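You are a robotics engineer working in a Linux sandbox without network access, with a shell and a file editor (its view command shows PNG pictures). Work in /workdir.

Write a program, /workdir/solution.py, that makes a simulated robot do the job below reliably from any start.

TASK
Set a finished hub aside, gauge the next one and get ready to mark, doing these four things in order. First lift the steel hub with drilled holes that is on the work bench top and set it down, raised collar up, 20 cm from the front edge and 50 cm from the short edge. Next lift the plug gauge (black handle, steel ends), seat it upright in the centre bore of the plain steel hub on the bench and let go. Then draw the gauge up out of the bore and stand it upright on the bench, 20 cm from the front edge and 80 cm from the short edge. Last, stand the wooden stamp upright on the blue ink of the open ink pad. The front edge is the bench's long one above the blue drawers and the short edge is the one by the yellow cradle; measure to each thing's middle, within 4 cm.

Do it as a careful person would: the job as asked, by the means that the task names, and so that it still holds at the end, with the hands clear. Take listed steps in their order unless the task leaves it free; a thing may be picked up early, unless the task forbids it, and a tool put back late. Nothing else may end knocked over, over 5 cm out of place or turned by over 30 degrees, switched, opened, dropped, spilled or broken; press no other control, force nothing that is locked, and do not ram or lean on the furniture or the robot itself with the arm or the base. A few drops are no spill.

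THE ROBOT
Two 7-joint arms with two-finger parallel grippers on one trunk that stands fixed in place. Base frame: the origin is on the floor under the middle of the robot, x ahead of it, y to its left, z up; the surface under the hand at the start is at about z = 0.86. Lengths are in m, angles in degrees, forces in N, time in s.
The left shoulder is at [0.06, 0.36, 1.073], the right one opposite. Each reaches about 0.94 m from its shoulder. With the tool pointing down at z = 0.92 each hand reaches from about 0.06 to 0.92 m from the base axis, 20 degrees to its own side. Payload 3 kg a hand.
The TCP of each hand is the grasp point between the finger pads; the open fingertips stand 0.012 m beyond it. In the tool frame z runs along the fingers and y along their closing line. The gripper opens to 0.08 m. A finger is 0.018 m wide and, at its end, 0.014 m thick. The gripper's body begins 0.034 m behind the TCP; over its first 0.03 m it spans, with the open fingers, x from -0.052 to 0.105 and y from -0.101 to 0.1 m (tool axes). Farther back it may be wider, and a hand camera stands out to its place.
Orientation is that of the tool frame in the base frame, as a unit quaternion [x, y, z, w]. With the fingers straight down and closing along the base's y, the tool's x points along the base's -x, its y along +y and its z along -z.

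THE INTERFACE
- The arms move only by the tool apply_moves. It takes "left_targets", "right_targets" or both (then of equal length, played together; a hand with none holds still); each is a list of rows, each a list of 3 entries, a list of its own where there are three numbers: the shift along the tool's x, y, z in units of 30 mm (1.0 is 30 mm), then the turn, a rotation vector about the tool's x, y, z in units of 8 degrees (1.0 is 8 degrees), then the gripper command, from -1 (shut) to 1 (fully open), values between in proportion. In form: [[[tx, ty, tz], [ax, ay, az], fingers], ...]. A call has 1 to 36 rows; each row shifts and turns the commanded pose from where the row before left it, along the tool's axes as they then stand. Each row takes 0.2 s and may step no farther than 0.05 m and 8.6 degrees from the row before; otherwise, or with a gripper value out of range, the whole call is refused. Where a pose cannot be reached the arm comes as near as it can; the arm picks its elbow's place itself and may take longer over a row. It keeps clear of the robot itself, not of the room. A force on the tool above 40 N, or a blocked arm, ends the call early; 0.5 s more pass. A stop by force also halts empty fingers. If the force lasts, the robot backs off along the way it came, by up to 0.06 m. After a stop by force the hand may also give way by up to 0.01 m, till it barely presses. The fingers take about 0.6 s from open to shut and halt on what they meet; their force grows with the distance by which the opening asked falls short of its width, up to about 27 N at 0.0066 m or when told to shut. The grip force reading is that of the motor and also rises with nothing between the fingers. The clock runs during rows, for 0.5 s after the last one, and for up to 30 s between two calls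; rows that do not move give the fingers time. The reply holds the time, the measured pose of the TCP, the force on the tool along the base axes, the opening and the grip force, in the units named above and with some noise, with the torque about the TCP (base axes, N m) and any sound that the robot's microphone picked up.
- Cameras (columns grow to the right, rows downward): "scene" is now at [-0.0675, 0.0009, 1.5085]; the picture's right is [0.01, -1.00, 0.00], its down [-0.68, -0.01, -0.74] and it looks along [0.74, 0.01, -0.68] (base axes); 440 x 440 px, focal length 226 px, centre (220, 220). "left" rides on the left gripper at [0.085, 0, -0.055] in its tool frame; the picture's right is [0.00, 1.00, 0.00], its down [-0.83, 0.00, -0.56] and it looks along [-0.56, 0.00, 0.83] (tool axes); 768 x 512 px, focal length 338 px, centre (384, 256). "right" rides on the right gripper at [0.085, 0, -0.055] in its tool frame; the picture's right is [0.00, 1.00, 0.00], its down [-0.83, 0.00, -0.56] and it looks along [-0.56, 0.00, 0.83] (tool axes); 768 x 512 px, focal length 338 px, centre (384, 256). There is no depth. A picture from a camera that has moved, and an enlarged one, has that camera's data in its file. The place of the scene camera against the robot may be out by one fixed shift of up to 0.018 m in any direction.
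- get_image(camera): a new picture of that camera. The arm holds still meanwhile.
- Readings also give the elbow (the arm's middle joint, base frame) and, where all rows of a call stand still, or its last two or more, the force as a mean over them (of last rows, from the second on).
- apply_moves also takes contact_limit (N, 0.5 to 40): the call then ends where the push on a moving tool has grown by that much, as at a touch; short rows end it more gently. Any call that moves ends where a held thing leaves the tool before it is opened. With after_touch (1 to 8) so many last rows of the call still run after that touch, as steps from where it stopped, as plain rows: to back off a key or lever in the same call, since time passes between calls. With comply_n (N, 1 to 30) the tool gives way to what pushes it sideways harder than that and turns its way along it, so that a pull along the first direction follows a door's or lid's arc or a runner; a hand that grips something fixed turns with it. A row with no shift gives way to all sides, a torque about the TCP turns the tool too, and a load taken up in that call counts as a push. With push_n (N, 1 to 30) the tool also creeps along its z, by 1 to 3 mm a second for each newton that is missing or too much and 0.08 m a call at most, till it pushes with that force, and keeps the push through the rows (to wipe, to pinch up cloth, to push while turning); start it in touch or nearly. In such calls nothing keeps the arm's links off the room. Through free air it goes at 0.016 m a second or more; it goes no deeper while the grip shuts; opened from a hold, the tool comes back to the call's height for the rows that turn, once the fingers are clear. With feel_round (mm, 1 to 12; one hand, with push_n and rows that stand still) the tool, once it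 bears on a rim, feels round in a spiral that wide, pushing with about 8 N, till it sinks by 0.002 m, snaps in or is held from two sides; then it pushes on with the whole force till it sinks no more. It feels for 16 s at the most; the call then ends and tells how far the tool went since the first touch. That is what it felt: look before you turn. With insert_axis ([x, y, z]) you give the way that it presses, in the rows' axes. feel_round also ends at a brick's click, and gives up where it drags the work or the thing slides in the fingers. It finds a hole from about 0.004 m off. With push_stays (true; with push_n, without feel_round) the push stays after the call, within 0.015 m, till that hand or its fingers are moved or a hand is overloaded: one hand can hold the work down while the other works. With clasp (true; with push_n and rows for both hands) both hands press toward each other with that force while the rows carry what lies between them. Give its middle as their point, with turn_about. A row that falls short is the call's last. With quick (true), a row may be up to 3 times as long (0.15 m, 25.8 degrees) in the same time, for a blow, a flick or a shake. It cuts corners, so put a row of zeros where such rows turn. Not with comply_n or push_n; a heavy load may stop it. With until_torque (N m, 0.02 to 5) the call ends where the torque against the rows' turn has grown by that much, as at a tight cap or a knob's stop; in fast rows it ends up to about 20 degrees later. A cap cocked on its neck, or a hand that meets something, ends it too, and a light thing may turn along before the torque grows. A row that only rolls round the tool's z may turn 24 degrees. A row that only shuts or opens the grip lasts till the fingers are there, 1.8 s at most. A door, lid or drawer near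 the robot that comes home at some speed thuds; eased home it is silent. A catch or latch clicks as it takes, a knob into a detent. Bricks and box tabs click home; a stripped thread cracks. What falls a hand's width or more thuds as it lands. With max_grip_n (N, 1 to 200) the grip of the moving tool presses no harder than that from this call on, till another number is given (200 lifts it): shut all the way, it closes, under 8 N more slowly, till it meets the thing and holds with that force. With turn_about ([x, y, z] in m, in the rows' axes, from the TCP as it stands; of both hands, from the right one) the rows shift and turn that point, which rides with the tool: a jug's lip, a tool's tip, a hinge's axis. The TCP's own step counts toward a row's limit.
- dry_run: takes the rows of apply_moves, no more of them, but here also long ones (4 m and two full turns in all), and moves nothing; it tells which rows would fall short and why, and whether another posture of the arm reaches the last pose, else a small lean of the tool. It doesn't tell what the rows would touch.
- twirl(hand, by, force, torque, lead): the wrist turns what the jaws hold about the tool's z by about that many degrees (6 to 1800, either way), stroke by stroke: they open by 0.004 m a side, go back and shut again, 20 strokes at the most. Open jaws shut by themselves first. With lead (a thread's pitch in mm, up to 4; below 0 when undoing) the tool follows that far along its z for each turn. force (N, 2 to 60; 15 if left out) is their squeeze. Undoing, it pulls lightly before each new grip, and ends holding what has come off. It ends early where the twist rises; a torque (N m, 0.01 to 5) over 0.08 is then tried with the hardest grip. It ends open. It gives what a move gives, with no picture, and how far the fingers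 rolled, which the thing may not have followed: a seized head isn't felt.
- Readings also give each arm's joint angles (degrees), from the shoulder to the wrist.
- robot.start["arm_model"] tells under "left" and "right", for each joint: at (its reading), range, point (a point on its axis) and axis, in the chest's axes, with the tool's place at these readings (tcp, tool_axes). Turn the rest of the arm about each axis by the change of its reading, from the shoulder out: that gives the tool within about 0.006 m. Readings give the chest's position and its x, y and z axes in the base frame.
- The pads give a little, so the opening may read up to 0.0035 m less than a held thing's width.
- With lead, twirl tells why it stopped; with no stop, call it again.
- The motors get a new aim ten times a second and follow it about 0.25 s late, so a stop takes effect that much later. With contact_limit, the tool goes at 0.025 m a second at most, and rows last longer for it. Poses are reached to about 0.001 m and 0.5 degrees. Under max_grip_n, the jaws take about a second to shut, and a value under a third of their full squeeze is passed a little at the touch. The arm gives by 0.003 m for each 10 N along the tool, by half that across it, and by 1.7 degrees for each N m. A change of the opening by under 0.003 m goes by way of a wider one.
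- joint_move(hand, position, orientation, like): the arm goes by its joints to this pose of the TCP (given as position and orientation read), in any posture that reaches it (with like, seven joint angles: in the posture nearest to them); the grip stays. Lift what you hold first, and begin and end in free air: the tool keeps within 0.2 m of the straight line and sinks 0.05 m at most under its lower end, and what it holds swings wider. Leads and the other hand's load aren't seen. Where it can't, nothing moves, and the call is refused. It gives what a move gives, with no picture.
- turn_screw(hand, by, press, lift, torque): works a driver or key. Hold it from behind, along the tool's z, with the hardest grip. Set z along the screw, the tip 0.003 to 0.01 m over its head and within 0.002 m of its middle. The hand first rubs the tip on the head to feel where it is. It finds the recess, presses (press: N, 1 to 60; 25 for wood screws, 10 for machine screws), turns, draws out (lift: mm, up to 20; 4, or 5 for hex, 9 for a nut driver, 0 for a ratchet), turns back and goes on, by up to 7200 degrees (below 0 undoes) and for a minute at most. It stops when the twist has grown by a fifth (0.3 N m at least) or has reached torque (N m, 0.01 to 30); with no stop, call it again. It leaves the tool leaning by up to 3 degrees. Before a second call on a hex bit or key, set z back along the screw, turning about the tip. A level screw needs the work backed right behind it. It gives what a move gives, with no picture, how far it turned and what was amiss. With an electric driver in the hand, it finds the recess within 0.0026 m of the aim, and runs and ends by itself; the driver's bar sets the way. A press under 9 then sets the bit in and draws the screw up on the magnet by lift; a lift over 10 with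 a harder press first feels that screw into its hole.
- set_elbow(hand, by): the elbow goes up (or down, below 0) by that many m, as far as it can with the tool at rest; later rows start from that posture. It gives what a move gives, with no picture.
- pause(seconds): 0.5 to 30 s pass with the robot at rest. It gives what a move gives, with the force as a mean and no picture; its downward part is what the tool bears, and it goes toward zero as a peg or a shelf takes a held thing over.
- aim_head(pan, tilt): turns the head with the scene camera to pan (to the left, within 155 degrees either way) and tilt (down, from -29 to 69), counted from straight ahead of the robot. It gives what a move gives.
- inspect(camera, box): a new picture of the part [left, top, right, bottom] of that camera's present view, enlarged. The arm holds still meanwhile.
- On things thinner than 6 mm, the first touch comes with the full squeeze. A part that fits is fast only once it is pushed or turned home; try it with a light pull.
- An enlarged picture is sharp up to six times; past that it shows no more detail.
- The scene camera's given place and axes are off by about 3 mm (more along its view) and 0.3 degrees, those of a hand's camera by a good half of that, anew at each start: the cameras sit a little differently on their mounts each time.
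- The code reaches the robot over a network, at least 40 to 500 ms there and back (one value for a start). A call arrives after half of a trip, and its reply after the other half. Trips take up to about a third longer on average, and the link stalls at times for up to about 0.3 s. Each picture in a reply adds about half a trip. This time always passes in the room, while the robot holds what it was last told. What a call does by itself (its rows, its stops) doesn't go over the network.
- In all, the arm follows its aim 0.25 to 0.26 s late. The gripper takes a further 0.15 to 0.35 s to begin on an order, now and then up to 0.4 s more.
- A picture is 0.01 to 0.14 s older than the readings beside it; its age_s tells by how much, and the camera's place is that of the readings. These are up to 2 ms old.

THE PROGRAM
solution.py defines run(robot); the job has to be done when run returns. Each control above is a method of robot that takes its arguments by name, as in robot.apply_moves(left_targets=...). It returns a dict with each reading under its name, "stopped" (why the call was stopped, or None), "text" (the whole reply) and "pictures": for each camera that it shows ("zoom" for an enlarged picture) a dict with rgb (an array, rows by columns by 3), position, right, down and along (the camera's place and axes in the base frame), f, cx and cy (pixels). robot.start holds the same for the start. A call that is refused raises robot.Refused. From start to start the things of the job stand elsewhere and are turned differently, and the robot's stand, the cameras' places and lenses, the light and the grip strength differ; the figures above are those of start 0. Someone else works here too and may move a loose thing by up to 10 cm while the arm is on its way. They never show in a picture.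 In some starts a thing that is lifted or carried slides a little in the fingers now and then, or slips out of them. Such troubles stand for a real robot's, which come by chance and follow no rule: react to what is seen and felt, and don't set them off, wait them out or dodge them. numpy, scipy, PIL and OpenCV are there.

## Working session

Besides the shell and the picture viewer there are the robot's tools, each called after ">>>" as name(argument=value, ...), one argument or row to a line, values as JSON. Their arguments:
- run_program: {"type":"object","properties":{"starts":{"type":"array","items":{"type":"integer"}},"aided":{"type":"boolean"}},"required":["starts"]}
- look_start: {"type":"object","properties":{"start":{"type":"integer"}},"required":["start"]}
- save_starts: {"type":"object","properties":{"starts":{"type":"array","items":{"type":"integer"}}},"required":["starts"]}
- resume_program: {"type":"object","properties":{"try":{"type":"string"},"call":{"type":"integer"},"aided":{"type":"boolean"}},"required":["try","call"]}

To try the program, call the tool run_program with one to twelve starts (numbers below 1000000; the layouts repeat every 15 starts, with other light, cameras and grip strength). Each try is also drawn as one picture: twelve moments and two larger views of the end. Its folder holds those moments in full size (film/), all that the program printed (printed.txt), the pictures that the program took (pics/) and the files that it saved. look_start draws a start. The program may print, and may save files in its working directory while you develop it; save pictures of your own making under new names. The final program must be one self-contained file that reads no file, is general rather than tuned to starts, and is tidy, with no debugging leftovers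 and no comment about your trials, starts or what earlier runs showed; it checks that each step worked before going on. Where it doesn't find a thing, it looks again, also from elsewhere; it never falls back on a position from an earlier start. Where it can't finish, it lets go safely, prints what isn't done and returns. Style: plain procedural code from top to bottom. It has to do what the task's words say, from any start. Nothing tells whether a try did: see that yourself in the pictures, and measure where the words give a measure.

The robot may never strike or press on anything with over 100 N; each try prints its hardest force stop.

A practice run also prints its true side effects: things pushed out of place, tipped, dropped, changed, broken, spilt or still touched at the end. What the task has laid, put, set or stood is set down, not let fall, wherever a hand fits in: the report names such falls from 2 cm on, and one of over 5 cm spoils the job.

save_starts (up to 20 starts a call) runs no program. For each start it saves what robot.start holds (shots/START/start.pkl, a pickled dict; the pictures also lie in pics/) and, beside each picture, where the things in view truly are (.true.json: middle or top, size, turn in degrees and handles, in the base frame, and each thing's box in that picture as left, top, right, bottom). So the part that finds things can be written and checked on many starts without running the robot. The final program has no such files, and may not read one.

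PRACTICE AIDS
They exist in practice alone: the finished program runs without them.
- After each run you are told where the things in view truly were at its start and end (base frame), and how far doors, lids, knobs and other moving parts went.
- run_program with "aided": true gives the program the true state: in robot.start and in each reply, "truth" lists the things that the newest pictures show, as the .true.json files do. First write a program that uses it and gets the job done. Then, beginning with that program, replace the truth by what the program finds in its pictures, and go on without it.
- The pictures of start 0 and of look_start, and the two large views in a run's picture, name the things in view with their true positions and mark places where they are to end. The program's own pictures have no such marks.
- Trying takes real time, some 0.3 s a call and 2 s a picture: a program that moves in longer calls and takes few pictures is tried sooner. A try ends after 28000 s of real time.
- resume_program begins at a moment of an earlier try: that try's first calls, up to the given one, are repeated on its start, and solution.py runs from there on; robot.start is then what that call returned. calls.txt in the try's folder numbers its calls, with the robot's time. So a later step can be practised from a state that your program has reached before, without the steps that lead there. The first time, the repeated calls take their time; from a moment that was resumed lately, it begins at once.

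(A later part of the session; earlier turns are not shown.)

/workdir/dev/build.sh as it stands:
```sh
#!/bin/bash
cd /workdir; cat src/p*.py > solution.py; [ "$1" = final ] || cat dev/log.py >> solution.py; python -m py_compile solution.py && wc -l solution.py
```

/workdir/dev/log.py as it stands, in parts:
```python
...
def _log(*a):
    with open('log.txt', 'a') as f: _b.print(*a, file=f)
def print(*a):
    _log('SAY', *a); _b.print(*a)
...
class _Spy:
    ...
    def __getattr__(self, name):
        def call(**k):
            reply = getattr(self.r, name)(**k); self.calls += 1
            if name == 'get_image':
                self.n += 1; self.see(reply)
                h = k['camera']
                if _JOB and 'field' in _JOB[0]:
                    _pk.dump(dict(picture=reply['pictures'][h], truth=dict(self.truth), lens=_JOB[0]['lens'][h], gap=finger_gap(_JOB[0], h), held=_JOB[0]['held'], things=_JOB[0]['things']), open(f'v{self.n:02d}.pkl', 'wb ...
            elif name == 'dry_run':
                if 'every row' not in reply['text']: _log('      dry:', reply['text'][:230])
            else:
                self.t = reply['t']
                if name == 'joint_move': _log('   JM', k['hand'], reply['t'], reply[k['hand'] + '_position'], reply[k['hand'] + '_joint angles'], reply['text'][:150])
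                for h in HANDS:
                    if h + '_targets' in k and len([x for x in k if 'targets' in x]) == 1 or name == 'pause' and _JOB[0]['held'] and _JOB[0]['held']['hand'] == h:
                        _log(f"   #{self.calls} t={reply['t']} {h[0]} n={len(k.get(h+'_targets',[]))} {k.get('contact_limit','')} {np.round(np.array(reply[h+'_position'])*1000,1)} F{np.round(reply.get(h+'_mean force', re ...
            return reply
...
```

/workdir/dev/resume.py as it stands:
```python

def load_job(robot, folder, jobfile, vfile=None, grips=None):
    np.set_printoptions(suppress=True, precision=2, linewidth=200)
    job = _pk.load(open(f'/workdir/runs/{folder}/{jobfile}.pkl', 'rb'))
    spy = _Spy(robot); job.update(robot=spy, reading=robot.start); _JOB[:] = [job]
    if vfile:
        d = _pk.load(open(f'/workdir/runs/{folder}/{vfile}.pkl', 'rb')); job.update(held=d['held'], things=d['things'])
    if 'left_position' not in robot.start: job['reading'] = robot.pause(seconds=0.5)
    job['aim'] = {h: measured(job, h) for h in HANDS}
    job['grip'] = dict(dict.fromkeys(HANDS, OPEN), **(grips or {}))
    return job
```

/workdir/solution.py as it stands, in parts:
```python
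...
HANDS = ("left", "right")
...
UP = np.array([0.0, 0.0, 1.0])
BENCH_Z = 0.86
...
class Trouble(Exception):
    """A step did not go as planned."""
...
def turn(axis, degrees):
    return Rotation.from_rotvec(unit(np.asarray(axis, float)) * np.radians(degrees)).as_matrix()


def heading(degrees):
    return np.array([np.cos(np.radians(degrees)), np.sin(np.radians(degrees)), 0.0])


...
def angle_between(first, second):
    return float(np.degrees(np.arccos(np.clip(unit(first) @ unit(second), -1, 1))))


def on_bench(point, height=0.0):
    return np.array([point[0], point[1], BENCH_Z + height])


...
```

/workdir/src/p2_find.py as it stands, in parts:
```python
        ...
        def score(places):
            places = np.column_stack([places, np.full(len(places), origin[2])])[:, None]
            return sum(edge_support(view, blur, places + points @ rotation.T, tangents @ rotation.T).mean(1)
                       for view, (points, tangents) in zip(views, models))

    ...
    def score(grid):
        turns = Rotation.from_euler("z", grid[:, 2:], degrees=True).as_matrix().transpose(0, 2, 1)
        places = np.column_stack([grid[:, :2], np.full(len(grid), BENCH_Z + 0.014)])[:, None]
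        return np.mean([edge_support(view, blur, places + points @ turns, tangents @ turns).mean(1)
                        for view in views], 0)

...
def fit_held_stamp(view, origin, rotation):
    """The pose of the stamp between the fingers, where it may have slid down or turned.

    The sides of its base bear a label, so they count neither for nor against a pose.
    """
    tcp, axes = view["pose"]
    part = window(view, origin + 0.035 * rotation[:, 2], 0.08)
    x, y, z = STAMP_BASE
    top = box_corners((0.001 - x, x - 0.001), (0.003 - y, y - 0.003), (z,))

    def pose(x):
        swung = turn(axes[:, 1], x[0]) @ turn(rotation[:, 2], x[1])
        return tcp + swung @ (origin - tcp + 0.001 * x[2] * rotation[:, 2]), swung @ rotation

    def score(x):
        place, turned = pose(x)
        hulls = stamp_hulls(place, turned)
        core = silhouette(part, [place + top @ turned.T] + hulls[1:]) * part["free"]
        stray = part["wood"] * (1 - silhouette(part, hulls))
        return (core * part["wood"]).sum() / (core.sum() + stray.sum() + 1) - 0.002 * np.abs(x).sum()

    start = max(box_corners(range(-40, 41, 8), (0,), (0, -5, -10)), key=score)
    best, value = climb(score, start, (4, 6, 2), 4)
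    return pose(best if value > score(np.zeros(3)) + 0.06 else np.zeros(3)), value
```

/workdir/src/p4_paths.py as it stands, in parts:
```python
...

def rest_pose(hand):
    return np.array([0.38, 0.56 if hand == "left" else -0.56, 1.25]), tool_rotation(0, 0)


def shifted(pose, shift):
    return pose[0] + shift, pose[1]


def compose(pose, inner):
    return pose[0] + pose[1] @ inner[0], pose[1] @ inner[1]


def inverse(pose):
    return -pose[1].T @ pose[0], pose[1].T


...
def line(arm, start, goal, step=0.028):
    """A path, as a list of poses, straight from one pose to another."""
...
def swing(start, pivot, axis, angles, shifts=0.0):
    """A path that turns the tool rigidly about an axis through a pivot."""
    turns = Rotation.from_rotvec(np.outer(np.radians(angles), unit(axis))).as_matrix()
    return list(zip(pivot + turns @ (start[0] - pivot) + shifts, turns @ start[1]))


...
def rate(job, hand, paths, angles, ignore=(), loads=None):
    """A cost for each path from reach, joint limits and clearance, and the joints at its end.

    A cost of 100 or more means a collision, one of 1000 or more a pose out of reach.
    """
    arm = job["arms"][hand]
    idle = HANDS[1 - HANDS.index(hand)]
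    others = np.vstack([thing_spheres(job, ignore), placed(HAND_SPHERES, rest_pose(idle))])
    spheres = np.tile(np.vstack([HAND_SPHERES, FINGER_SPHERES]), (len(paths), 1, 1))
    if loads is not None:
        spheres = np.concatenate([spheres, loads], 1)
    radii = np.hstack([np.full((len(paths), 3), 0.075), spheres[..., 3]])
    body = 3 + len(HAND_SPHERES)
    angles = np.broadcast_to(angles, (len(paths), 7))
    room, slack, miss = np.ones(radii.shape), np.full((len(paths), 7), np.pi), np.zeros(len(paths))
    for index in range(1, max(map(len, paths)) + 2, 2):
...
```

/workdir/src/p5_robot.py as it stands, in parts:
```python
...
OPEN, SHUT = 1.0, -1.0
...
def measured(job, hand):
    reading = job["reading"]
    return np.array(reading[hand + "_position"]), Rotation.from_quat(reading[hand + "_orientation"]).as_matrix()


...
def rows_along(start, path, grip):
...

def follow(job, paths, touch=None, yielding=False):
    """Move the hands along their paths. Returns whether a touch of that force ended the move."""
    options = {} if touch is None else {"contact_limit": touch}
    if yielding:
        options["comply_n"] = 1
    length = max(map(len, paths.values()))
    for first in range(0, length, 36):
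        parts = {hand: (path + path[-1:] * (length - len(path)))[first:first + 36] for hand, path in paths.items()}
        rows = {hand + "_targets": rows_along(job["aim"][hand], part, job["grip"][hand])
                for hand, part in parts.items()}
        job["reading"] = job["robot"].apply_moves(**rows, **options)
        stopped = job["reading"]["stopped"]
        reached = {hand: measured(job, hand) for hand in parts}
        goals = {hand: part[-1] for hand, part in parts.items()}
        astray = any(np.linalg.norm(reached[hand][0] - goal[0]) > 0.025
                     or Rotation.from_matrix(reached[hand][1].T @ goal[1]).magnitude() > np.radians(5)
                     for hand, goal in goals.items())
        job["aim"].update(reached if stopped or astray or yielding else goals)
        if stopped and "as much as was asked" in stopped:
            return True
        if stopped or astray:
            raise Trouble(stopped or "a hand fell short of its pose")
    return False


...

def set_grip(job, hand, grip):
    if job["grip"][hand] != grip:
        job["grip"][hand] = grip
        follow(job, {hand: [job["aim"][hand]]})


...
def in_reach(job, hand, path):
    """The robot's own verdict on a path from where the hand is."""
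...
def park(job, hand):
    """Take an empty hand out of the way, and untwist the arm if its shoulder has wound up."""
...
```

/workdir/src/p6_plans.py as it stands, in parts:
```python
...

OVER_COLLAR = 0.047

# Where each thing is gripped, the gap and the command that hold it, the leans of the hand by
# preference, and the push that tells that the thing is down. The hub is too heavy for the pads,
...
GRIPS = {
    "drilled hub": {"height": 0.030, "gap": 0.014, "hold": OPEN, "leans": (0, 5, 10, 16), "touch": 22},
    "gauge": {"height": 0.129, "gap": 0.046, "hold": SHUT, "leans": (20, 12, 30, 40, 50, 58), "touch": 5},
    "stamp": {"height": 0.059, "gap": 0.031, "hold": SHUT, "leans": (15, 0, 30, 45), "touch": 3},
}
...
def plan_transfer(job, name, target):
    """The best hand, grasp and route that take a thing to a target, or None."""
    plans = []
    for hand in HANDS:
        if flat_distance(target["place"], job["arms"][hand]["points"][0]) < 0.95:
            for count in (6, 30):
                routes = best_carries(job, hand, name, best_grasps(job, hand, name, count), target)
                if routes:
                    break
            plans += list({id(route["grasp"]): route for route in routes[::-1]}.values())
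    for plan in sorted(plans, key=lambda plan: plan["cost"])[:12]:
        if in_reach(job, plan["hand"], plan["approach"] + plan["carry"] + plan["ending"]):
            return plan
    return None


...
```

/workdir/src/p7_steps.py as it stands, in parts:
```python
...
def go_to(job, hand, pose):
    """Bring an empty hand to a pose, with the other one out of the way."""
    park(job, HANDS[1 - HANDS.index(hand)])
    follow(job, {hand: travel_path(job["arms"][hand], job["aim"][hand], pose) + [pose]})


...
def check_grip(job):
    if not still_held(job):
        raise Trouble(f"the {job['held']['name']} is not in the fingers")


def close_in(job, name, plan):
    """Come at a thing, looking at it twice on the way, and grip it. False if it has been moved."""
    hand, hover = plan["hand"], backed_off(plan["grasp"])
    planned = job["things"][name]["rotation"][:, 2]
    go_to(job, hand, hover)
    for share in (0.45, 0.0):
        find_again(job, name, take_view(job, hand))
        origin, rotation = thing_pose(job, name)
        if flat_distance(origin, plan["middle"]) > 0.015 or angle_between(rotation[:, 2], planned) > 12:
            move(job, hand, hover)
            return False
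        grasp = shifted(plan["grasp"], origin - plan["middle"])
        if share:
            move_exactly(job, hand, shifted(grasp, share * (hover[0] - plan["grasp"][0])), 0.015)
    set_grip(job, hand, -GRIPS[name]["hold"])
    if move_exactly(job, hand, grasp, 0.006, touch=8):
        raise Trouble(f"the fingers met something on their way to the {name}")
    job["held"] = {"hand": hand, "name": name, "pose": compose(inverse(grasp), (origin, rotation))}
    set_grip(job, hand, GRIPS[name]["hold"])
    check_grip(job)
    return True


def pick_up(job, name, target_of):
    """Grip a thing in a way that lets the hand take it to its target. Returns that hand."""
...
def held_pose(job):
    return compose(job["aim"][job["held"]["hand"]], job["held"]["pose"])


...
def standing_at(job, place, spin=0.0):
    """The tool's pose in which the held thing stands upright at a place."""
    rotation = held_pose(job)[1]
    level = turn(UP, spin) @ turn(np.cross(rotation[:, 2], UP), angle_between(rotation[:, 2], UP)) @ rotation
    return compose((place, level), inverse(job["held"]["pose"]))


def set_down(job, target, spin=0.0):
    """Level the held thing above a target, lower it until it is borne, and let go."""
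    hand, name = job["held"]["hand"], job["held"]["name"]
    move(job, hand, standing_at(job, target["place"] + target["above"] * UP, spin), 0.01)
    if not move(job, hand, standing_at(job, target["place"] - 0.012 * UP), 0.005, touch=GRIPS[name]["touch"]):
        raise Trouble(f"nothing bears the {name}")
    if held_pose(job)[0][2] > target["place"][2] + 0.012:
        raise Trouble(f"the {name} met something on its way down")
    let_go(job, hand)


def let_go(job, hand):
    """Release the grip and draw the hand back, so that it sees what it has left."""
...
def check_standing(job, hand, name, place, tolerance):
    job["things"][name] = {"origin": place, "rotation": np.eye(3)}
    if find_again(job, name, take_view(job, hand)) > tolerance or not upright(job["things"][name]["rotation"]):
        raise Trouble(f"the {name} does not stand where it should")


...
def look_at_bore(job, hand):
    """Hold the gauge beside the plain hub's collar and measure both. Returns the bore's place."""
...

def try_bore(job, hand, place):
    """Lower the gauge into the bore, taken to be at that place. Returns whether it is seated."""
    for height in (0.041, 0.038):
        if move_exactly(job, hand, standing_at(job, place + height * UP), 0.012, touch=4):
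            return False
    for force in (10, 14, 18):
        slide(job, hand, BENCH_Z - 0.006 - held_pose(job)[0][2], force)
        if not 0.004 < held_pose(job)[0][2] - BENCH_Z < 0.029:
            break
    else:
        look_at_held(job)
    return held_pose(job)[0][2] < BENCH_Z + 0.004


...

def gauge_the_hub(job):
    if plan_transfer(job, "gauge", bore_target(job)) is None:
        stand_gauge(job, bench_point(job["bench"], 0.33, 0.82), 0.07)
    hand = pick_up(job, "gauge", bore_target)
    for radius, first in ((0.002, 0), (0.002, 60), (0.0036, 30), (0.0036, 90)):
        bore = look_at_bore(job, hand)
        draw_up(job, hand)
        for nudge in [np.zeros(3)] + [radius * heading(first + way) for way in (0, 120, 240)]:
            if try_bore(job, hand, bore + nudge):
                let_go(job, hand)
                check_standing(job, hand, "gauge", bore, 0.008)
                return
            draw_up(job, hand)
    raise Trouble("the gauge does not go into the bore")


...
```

```bash
cd /workdir && python3 - <<'EOF'
p='src/p2_find.py'; s=open(p).read()
s=s.replace("score(np.zeros(3)) + 0.06","score(np.zeros(3)) + 0.05")
open(p,'w').write(s)

p='src/p5_robot.py'; s=open(p).read()
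i=s.index('def follow(');j=s.index('def set_grip(')
s=s[:i]+'''def follow(job, paths, **options):
    """Move the hands along their paths. Returns whether a touch ended the move."""
    soft = "comply_n" in options or "push_n" in options
    length = max(map(len, paths.values()))
    for first in range(0, length, 36):
        parts = {hand: (path + path[-1:] * (length - len(path)))[first:first + 36] for hand, path in paths.items()}
        rows = {hand + "_targets": rows_along(job["aim"][hand], part, job["grip"][hand])
                for hand, part in parts.items()}
        job["reading"] = job["robot"].apply_moves(**rows, **options)
        stopped = job["reading"]["stopped"]
        reached = {hand: measured(job, hand) for hand in parts}
        goals = {hand: part[-1] for hand, part in parts.items()}
        astray = not soft and any(np.linalg.norm(reached[hand][0] - goal[0]) > 0.025
                                  or Rotation.from_matrix(reached[hand][1].T @ goal[1]).magnitude() > np.radians(5)
                                  for hand, goal in goals.items())
        job["aim"].update(reached if stopped or astray or soft else goals)
        if stopped and "as much as was asked" in stopped:
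            return True
        if stopped or astray:
            raise Trouble(stopped or "a hand fell short of its pose")
    return False


def move(job, hand, goal, step=0.028, **options):
    return follow(job, {hand: line(job["arms"][hand], job["aim"][hand], goal, step) + [goal]}, **options)


def move_exactly(job, hand, goal, step=0.028, **options):
    """Move from where the hand is measured to be, which takes out what it has fallen short by."""
    job["aim"][hand] = measured(job, hand)
    return move(job, hand, goal, step, **options)


def creep(job, hand, path, push, **options):
    """Play a short path while the tool creeps down until it pushes that hard; up if the push is below 0."""
    way = job["aim"][hand][1].T @ UP * -np.sign(push)
    follow(job, {hand: path}, push_n=abs(push), insert_axis=way.tolist(), **options)


'''+s[j:]
open(p,'w').write(s)

p='src/p6_plans.py'; s=open(p).read()
s=s.replace('"touch": 22}','"touch": 12}').replace('"height": 0.129','"height": 0.130')
s=s.replace('''        if in_reach(job, plan["hand"], plan["approach"]''','''        park(job, other_hand(plan["hand"]))
        if in_reach(job, plan["hand"], plan["approach"]''')
open(p,'w').write(s)

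p='src/p4_paths.py'; s=open(p).read()
s=s.replace('''def rest_pose(hand):''','''def other_hand(hand):
    return HANDS[1 - HANDS.index(hand)]


def rest_pose(hand):''').replace('''    idle = HANDS[1 - HANDS.index(hand)]
''','').replace("rest_pose(idle)","rest_pose(other_hand(hand))")
open(p,'w').write(s)

p='src/p7_steps.py'; s=open(p).read()
s=s.replace("park(job, HANDS[1 - HANDS.index(hand)])","park(job, other_hand(hand))")
s=s.replace("0.006, touch=8)","0.006, contact_limit=8)")
s=s.replace('''    job["held"] = {"hand": hand, "name": name, "pose": compose(inverse(grasp), (origin, rotation))}
''','''    job["held"] = {"hand": hand, "name": name, "pose": between_pads(measured(job, hand), (origin, rotation))}
''')
s=s.replace('''def close_in(''','''def between_pads(tool, thing):
    """A round thing's pose in the tool frame once the pads have centred and squared it."""
    origin, rotation = compose(inverse(tool), thing)
    axis = rotation[:, 2]
    square = axis * (1, 0, 1)
    swung = turn(np.cross(axis, square), angle_between(axis, square))
    return (swung @ origin) * (1, 0, 1), swung @ rotation


def close_in(''')
s=s.replace('''    if not move(job, hand, standing_at(job, target["place"] - 0.012 * UP), 0.005, touch=GRIPS[name]["touch"]):''',
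'''    lowest = standing_at(job, target["place"] - 0.012 * UP)
    if not move(job, hand, lowest, 0.003, contact_limit=GRIPS[name]["touch"]):''')
i=s.index('def try_bore(');j=s.index('def gauge_the_hub(')
s=s[:i]+'''def plug_height(job):
    return held_pose(job)[0][2] - BENCH_Z


def rocking(job):
    """A path that rocks the held gauge round a narrow cone about its foot, which undoes a wedge."""
    foot = held_pose(job)[0]
    level = standing_at(job, foot)
    leans = 1.5 * np.sqrt(np.sin(np.linspace(0, np.pi, 20)[1:-1]))
    return [swing(level, foot, heading(60 * index), [lean])[0] for index, lean in enumerate(leans)] + [level]


def try_bore(job, hand, place):
    """Lower the gauge into the bore, taken to be at that place. Returns whether it is seated."""
    for height in (0.041, 0.038):
        if move_exactly(job, hand, standing_at(job, place + height * UP), 0.012, contact_limit=4):
            return False
    move(job, hand, shifted(job["aim"][hand], -0.044 * UP), 0.003, contact_limit=8, comply_n=1)
    for _ in range(4):
        if not 0.003 < plug_height(job) < 0.031:
            break
        creep(job, hand, rocking(job), 10)
    return plug_height(job) <= 0.003


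def draw_up(job, hand):
    """Draw the gauge out of the bore with a pull that the pads can bear, giving way sideways."""
    gained = 1.0
    for _ in range(10):
        before = plug_height(job)
        if before > 0.031:
            move(job, hand, standing_at(job, on_bench(held_pose(job)[0], OVER_COLLAR)), 0.006)
            return
        if gained > 0.002:
            creep(job, hand, [job["aim"][hand]] * 6, -8, comply_n=1)
        else:
            creep(job, hand, rocking(job), -5)
        check_grip(job)
        gained = plug_height(job) - before
    raise Trouble("the gauge sticks in the bore")


'''+s[j:]
s=s.replace('''0.005, touch=GRIPS[name]["touch"])''','''0.004, contact_limit=GRIPS[name]["touch"])''')
open(p,'w').write(s)
p='dev/log.py'; s=open(p).read()
s=s.replace("{k.get('contact_limit','')} {np","{k.get('contact_limit','')}{' P%s'%k['push_n'] if 'push_n' in k else ''}{' C' if 'comply_n' in k else ''} {np")
open(p,'w').write(s)
EOF
grep -n "touch=" src/*.py; cat > dev/exp11.py <<'EOF'
def run(robot):
    h = "right"
    job = load_job(robot, '026_start4', 'job08', 'v14', {h: SHUT})
    bore = on_bench((0.6999, -0.2473))
    def state(tag):
        r = job["reading"]; p = measured(job, h); hp = compose(p, job['held']['pose'])
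        F = np.array(r.get(h + '_mean force', r[h + '_wrist_force']))
        print(f"  {tag} t {r['t']} plug {(hp[0]-bore)*1000} axis {np.degrees(hp[1][:2,2])} F {F}")
    job['held']['pose'] = between_pads((np.zeros(3), np.eye(3)), job['held']['pose'])
    look_at_bore(job, h)
    for tilt in [(0, 0), (1.5, 0), (0, -1.5), (-1.5, 0), (0, 1.5), (0, 0)]:
        print('tilt', tilt); _log('TRIAL', tilt)
        try:
            # falsify the known axis by that tilt, about the plug
            o, R = held_pose(job); job['held']['pose'] = compose(inverse(job['aim'][h]), (o, Rotation.from_rotvec((*tilt, 0), degrees=True).as_matrix() @ R))
            draw_up(job, h)
            for nudge in [np.zeros(3)] + [0.0015 * heading(w) for w in (0, 120, 240, 60, 180, 300)]:
                ok = try_bore(job, h, bore + nudge); state(f'try {ok}')
                if ok: break
                draw_up(job, h)
            let_go(job, h); check_standing(job, h, 'gauge', bore, 0.008)
            pick_up(job, 'gauge', bore_target); state('gripped')
            draw_up(job, h); state('out')
            b = look_at_bore(job, h); state('looked')
        except (Trouble, robot.Refused) as t:
            print('  trouble', t); return
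EOF
cat src/p*.py dev/log.py dev/resume.py dev/exp11.py > solution.py; python3 -c "import solution"
```

```text
(no output)
```

>>> resume_program(
  try="026_start4",
  call=49,
  aided=true,
)

```text
start 4: the program ran to its end; ended at 236 s after 27 calls; force stops 0; side effects: plug gauge is still touched; picture: runs/030_start4/film.png
truly, at the start (base frame, m): drilled steel hub middle [0.715, 0.107, 0.877], turned -144.0 degrees; work bench top [0.69, -0.3, 0.86], turned -90.0 degrees; bore plug gauge middle [0.529, 0.099, 0.93], turned 7.0 degrees; hub bore top [0.7, -0.247, 0.86], turned -126.0 degrees; rubber stamp middle [0.421, -0.172, 0.899], turned 111.0 degrees; ink pad top [0.599, -0.42, 0.874], turned 156.0 degrees; ink pad middle [0.584, -0.453, 0.868], turned 156.0 degrees; plain steel hub middle [0.7, -0.247, 0.877], turned -86.0 degrees
truly, at the end (base frame, m): drilled steel hub middle [0.471, 0.269, 0.877], turned -143.0 degrees; work bench top [0.69, -0.3, 0.86], turned -90.0 degrees; bore plug gauge middle [0.7, -0.247, 0.93], turned -6.0 degrees; hub bore top [0.7, -0.247, 0.86], turned -126.0 degrees; rubber stamp middle [0.421, -0.172, 0.899], turned 111.0 degrees; ink pad top [0.599, -0.42, 0.874], turned 156.0 degrees; plain steel hub middle [0.7, -0.247, 0.877], turned -86.0 degrees; ink pad middle [0.584, -0.453, 0.868], turned 156.0 degrees; bolt middle [0.98, -0.31, 0.883], turned -2.0 degrees; small spray bottle trigger middle [0.911, -0.03, 1.04], turned to -0.0 degrees (shut 0.0, open 20.0); bolt middle [0.98, -0.34, 0.883], turned 0.0 degrees; steel parts dish middle [0.98, -0.34, 0.881], turned -90.0 degrees; bolt middle [0.98, -0.37, 0.883], turned 2.0 degrees; small spray bottle middle [0.94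, -0.04, 0.972], turned -20.0 degrees; sponge middle [0.97, -0.52, 0.876]
truly, parts that move: small spray bottle trigger turns from 0 (shut) to 20 (open) degrees: -0 at the start, -0 to -0 on the way, -0 at the end
tilt (0, 0)
  try True t 173.5 plug [0.74 0.77 0.45] axis [-0.38 -0.06] F [ 0.6  0.2 -4.9]
  gripped t 196.6 plug [ 0.31 -0.98  0.1 ] axis [0.04 0.53] F [-0.13 -0.13  0.24]
  trouble the gauge sticks in the bore
```

```bash
cd /workdir && cut -c1-170 runs/030_start4/log.txt
```

```text
   #1 t=161.5 r n=7  [ 628.  -223.4 1036. ] F[-1.4  0.3 -8. ] gap 45.9 N24  
      TRUTH bore plug gauge ([0.699, -0.247, 0.97], 7.0, 1) -> ([0.63, -0.221, 0.979], 8.0, 1)
  HELD v01 gauge shift [2.1 3.  2.1] tilt 0.3 err [-0.4  0.1 -0. ] ([0.63, -0.221, 0.979], 8.0, 1)
  SEE v01 plain hub [ 0.7  -0.25  0.86] moved 1.3 score 0.34 err [-0.9 -0.7]
  BORE [ 700.7 -247.1  860. ] err [ 0.7 -0.1]
SAY tilt (0, 0)
TRIAL (0, 0)
   #3 t=165.2 r n=2  [ 628.9 -223.9 1034.1] F[ 0.1 -0.5 -8.4] gap 45.9 N24  
   #4 t=169.0 r n=8 4 [ 697.4 -251.3 1027.2] F[ 0.  -0.4 -8.2] gap 45.9 N24  
   #5 t=170.1 r n=2 4 [ 697.8 -250.  1025.4] F[ 0.2  0.8 -8.2] gap 45.9 N24  
   #6 t=173.5 r n=16 8 C [ 697.7 -249.6  987.3] F[ 0.6  0.2 -4.9] gap 45.9 N23 TOUCH15 
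SAY   try True t 173.5 plug [0.74 0.77 0.45] axis [-0.38 -0.06] F [ 0.6  0.2 -4.9]
   #7 t=174.7 r n=1  [ 697.7 -249.7  987.3] F[ 0.1  0.1 -0.7] gap 80.2 N0  
   #8 t=175.7 r n=2  [ 697.7 -249.7  987.2] F[-0.2  0.2 -0.2] gap 80.2 N0  
   #9 t=179.1 r n=14  [ 670.4 -275.6 1105. ] F[ 0.  -0.9 -0.5] gap 80.2 N0  
      TRUTH bore plug gauge ([0.63, -0.221, 0.979], 8.0, 1) -> ([0.7, -0.247, 0.93], 7.0, 0)
  SEE v02 gauge [ 0.7  -0.25  0.86] moved 1.3 score 1.41 err [-1.2 -1.1]
PLAN gauge right cost 0.0 lean 20 cam -170 q[ -1  15  11 119  -6  27   4]
   #12 t=188.2 r n=16  [ 660.2 -255.1 1092.6] F[ 0.3 -0.9 -0.5] gap 80.2 N0  
  SEE v03 gauge [ 0.7  -0.25  0.86] moved 1.6 score 1.53 err [-0.8  0.4]
   #14 t=190.9 r n=6  [ 684.4 -249.1 1035.2] F[-0.3  0.2 -0.2] gap 80.2 N0  
  SEE v04 gauge [ 0.7  -0.25  0.86] moved 1.2 score 1.29 err [0.3 0.3]
   #16 t=194.7 r n=9 8 [ 699.6 -246.5  989.7] F[-0.3  0.2  0.3] gap 80.2 N0  
   #17 t=196.6 r n=1  [ 699.6 -247.2  989.8] F[-0.1 -0.1  0.2] gap 45.8 N24  
SAY   gripped t 196.6 plug [ 0.31 -0.98  0.1 ] axis [0.04 0.53] F [-0.13 -0.13  0.24]
   #18 t=198.4 r n=6  P8 C [ 700.  -247.2  992.5] F[ 0.  -0.1 -6.9] gap 45.8 N24  
   #19 t=200.2 r n=6  P8 C [ 699.9 -247.2  992.8] F[-1.   0.1 -7.9] gap 45.8 N24  
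   #20 t=204.6 r n=19  P5 [ 699.1 -247.8  990.9] F[ 0.4  0.6 -7.1] gap 45.8 N23  
   #21 t=209.0 r n=19  P5 [ 699.2 -247.   990.9] F[ 0.3  0.4 -5.8] gap 45.8 N24  
   #22 t=213.4 r n=19  P5 [ 699.2 -247.5  991.4] F[ 0.6  0.  -4.4] gap 45.8 N24  
   #23 t=217.8 r n=19  P5 [ 699.2 -247.2  992.2] F[-0.5  0.1 -4.3] gap 45.8 N24  
   #24 t=222.2 r n=19  P5 [ 698.8 -247.5  992.7] F[-0.4 -0.7 -2.6] gap 45.8 N24  
   #25 t=226.7 r n=19  P5 [ 699.4 -247.5  993.5] F[ 0.1 -0.3 -4.8] gap 45.8 N24  
   #26 t=231.1 r n=19  P5 [ 698.9 -247.3  994. ] F[-0.3 -0.3 -4.6] gap 45.8 N24  
   #27 t=235.5 r n=19  P5 [ 698.9 -247.2  994.6] F[ 0.7 -0.9 -5.4] gap 45.8 N24  
SAY   trouble the gauge sticks in the bore
```

```bash
cd /workdir && python3 - <<'EOF'
p='src/p7_steps.py'; s=open(p).read()
i=s.index('def draw_up(');j=s.index('def gauge_the_hub(')
s=s[:i]+'''def draw_up(job, hand):
    """Draw the gauge out of the bore, giving way sideways, with no more pull than the pads can bear."""
    pull, wedged = 7.0, False
    for _ in range(12):
        before = plug_height(job)
        if before > 0.031:
            move(job, hand, standing_at(job, on_bench(held_pose(job)[0], OVER_COLLAR)), 0.006)
            return
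        if wedged:
            creep(job, hand, rocking(job), 2 - pull)
        else:
            creep(job, hand, [job["aim"][hand]] * 6, -pull, comply_n=1)
        check_grip(job)
        spare = SAFE_PULL + job["reading"][hand + "_wrist_force"][2]
        stalled = plug_height(job) - before < 0.004
        wedged = stalled and spare < 3 and not wedged
        if stalled:
            pull = float(np.clip(pull + spare, 5, SAFE_PULL))
    raise Trouble("the gauge sticks in the bore")


'''+s[j:]
open(p,'w').write(s)
p='src/p6_plans.py'; s=open(p).read()
s=s.replace("OVER_COLLAR = 0.047\n","OVER_COLLAR = 0.047\nSAFE_PULL = 15.0\n")
open(p,'w').write(s)
EOF
cat src/p*.py dev/log.py dev/resume.py dev/exp11.py > solution.py; python3 -c "import solution"
```

```text
(no output)
```

>>> resume_program(
  try="026_start4",
  call=49,
  aided=true,
)

```text
start 4: the program ran to its end; ended at 182 s after 12 calls; force stops 0; side effects: none; picture: runs/031_start4/film.png
truly, at the start (base frame, m): drilled steel hub middle [0.715, 0.107, 0.877], turned -144.0 degrees; work bench top [0.69, -0.3, 0.86], turned -90.0 degrees; bore plug gauge middle [0.529, 0.099, 0.93], turned 7.0 degrees; hub bore top [0.7, -0.247, 0.86], turned -126.0 degrees; rubber stamp middle [0.421, -0.172, 0.899], turned 111.0 degrees; ink pad top [0.599, -0.42, 0.874], turned 156.0 degrees; ink pad middle [0.584, -0.453, 0.868], turned 156.0 degrees; plain steel hub middle [0.7, -0.247, 0.877], turned -86.0 degrees
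truly, at the end (base frame, m): drilled steel hub middle [0.471, 0.269, 0.877], turned -143.0 degrees; work bench top [0.69, -0.3, 0.86], turned -90.0 degrees; bore plug gauge middle [0.634, -0.217, 0.944], turned 25.0 degrees; hub bore top [0.7, -0.247, 0.86], turned -126.0 degrees; rubber stamp middle [0.421, -0.172, 0.899], turned 111.0 degrees; ink pad top [0.599, -0.42, 0.874], turned 156.0 degrees; plain steel hub middle [0.7, -0.247, 0.877], turned -86.0 degrees; ink pad middle [0.584, -0.453, 0.868], turned 156.0 degrees; small spray bottle trigger middle [0.911, -0.03, 1.04], turned to -0.0 degrees (shut 0.0, open 20.0); bolt middle [0.98, -0.31, 0.883], turned -2.0 degrees; bolt middle [0.98, -0.34, 0.883], turned 0.0 degrees; bolt middle [0.98, -0.37, 0.883], turned 2.0 degrees; steel parts dish middle [0.98, -0.34, 0.881], turned -90.0 degrees; small spray bottle middle [0.94, -0.04, 0.972], turned -20.0 degrees; sponge middle [0.97, -0.52, 0.876]
truly, parts that move: small spray bottle trigger turns from 0 (shut) to 20 (open) degrees: -0 at the start, -0 to -0 on the way, -0 at the end
tilt (0, 0)
  try False t 165.9 plug [-64.28  24.59  47.81] axis [0.11 0.21] F [-0.2  0.7  0.3]
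  try True t 175.8 plug [ 1.33  1.09 -0.35] axis [ 0.11 -0.43] F [ 0.6 -1.2  0.7]
  trouble the gauge does not stand where it should
```

```bash
cd /workdir && grep -vE "SEE|PLAN|TRUTH|n=1 |n=14|SAY" runs/031_start4/log.txt | cut -c1-130
```

```text
   #1 t=161.5 r n=7  [ 628.  -223.4 1036. ] F[-1.4  0.3 -8. ] gap 45.9 N24  
  HELD v01 gauge shift [2.1 3.  2.1] tilt 0.3 err [-0.4  0.1 -0. ] ([0.63, -0.221, 0.979], 8.0, 1)
  BORE [ 700.7 -247.1  860. ] err [ 0.7 -0.1]
TRIAL (0, 0)
   #3 t=164.7 r n=2  [ 628.9 -224.  1034. ] F[ 0.1 -0.4 -8.3] gap 45.9 N24  
   #4 t=165.9 r n=8 4 [ 633.8 -225.2 1034.7] F[-0.2  0.7  0.3] gap 45.6 N0 TOUCH2 
   #5 t=167.4 r n=2  [ 632.3 -226.3 1032.9] F[ 0.  -0.7  0.9] gap 0.0 N18  
   #6 t=171.2 r n=7 4 [ 699.4 -251.  1027.3] F[ 0.  -0.1 -0.6] gap 0.0 N19  
   #7 t=172.2 r n=2 4 [ 699.2 -249.5 1025.3] F[ 0.   0.1 -0.6] gap 0.0 N19  
   #8 t=175.8 r n=16 8 C [ 699.4 -250.1  986.5] F[ 0.6 -1.2  0.7] gap 0.0 N19 TOUCH16 
   #10 t=178.4 r n=2  [ 700.3 -250.1  989.7] F[ 1.8 -0.3  6.1] gap 79.5 N0  
```

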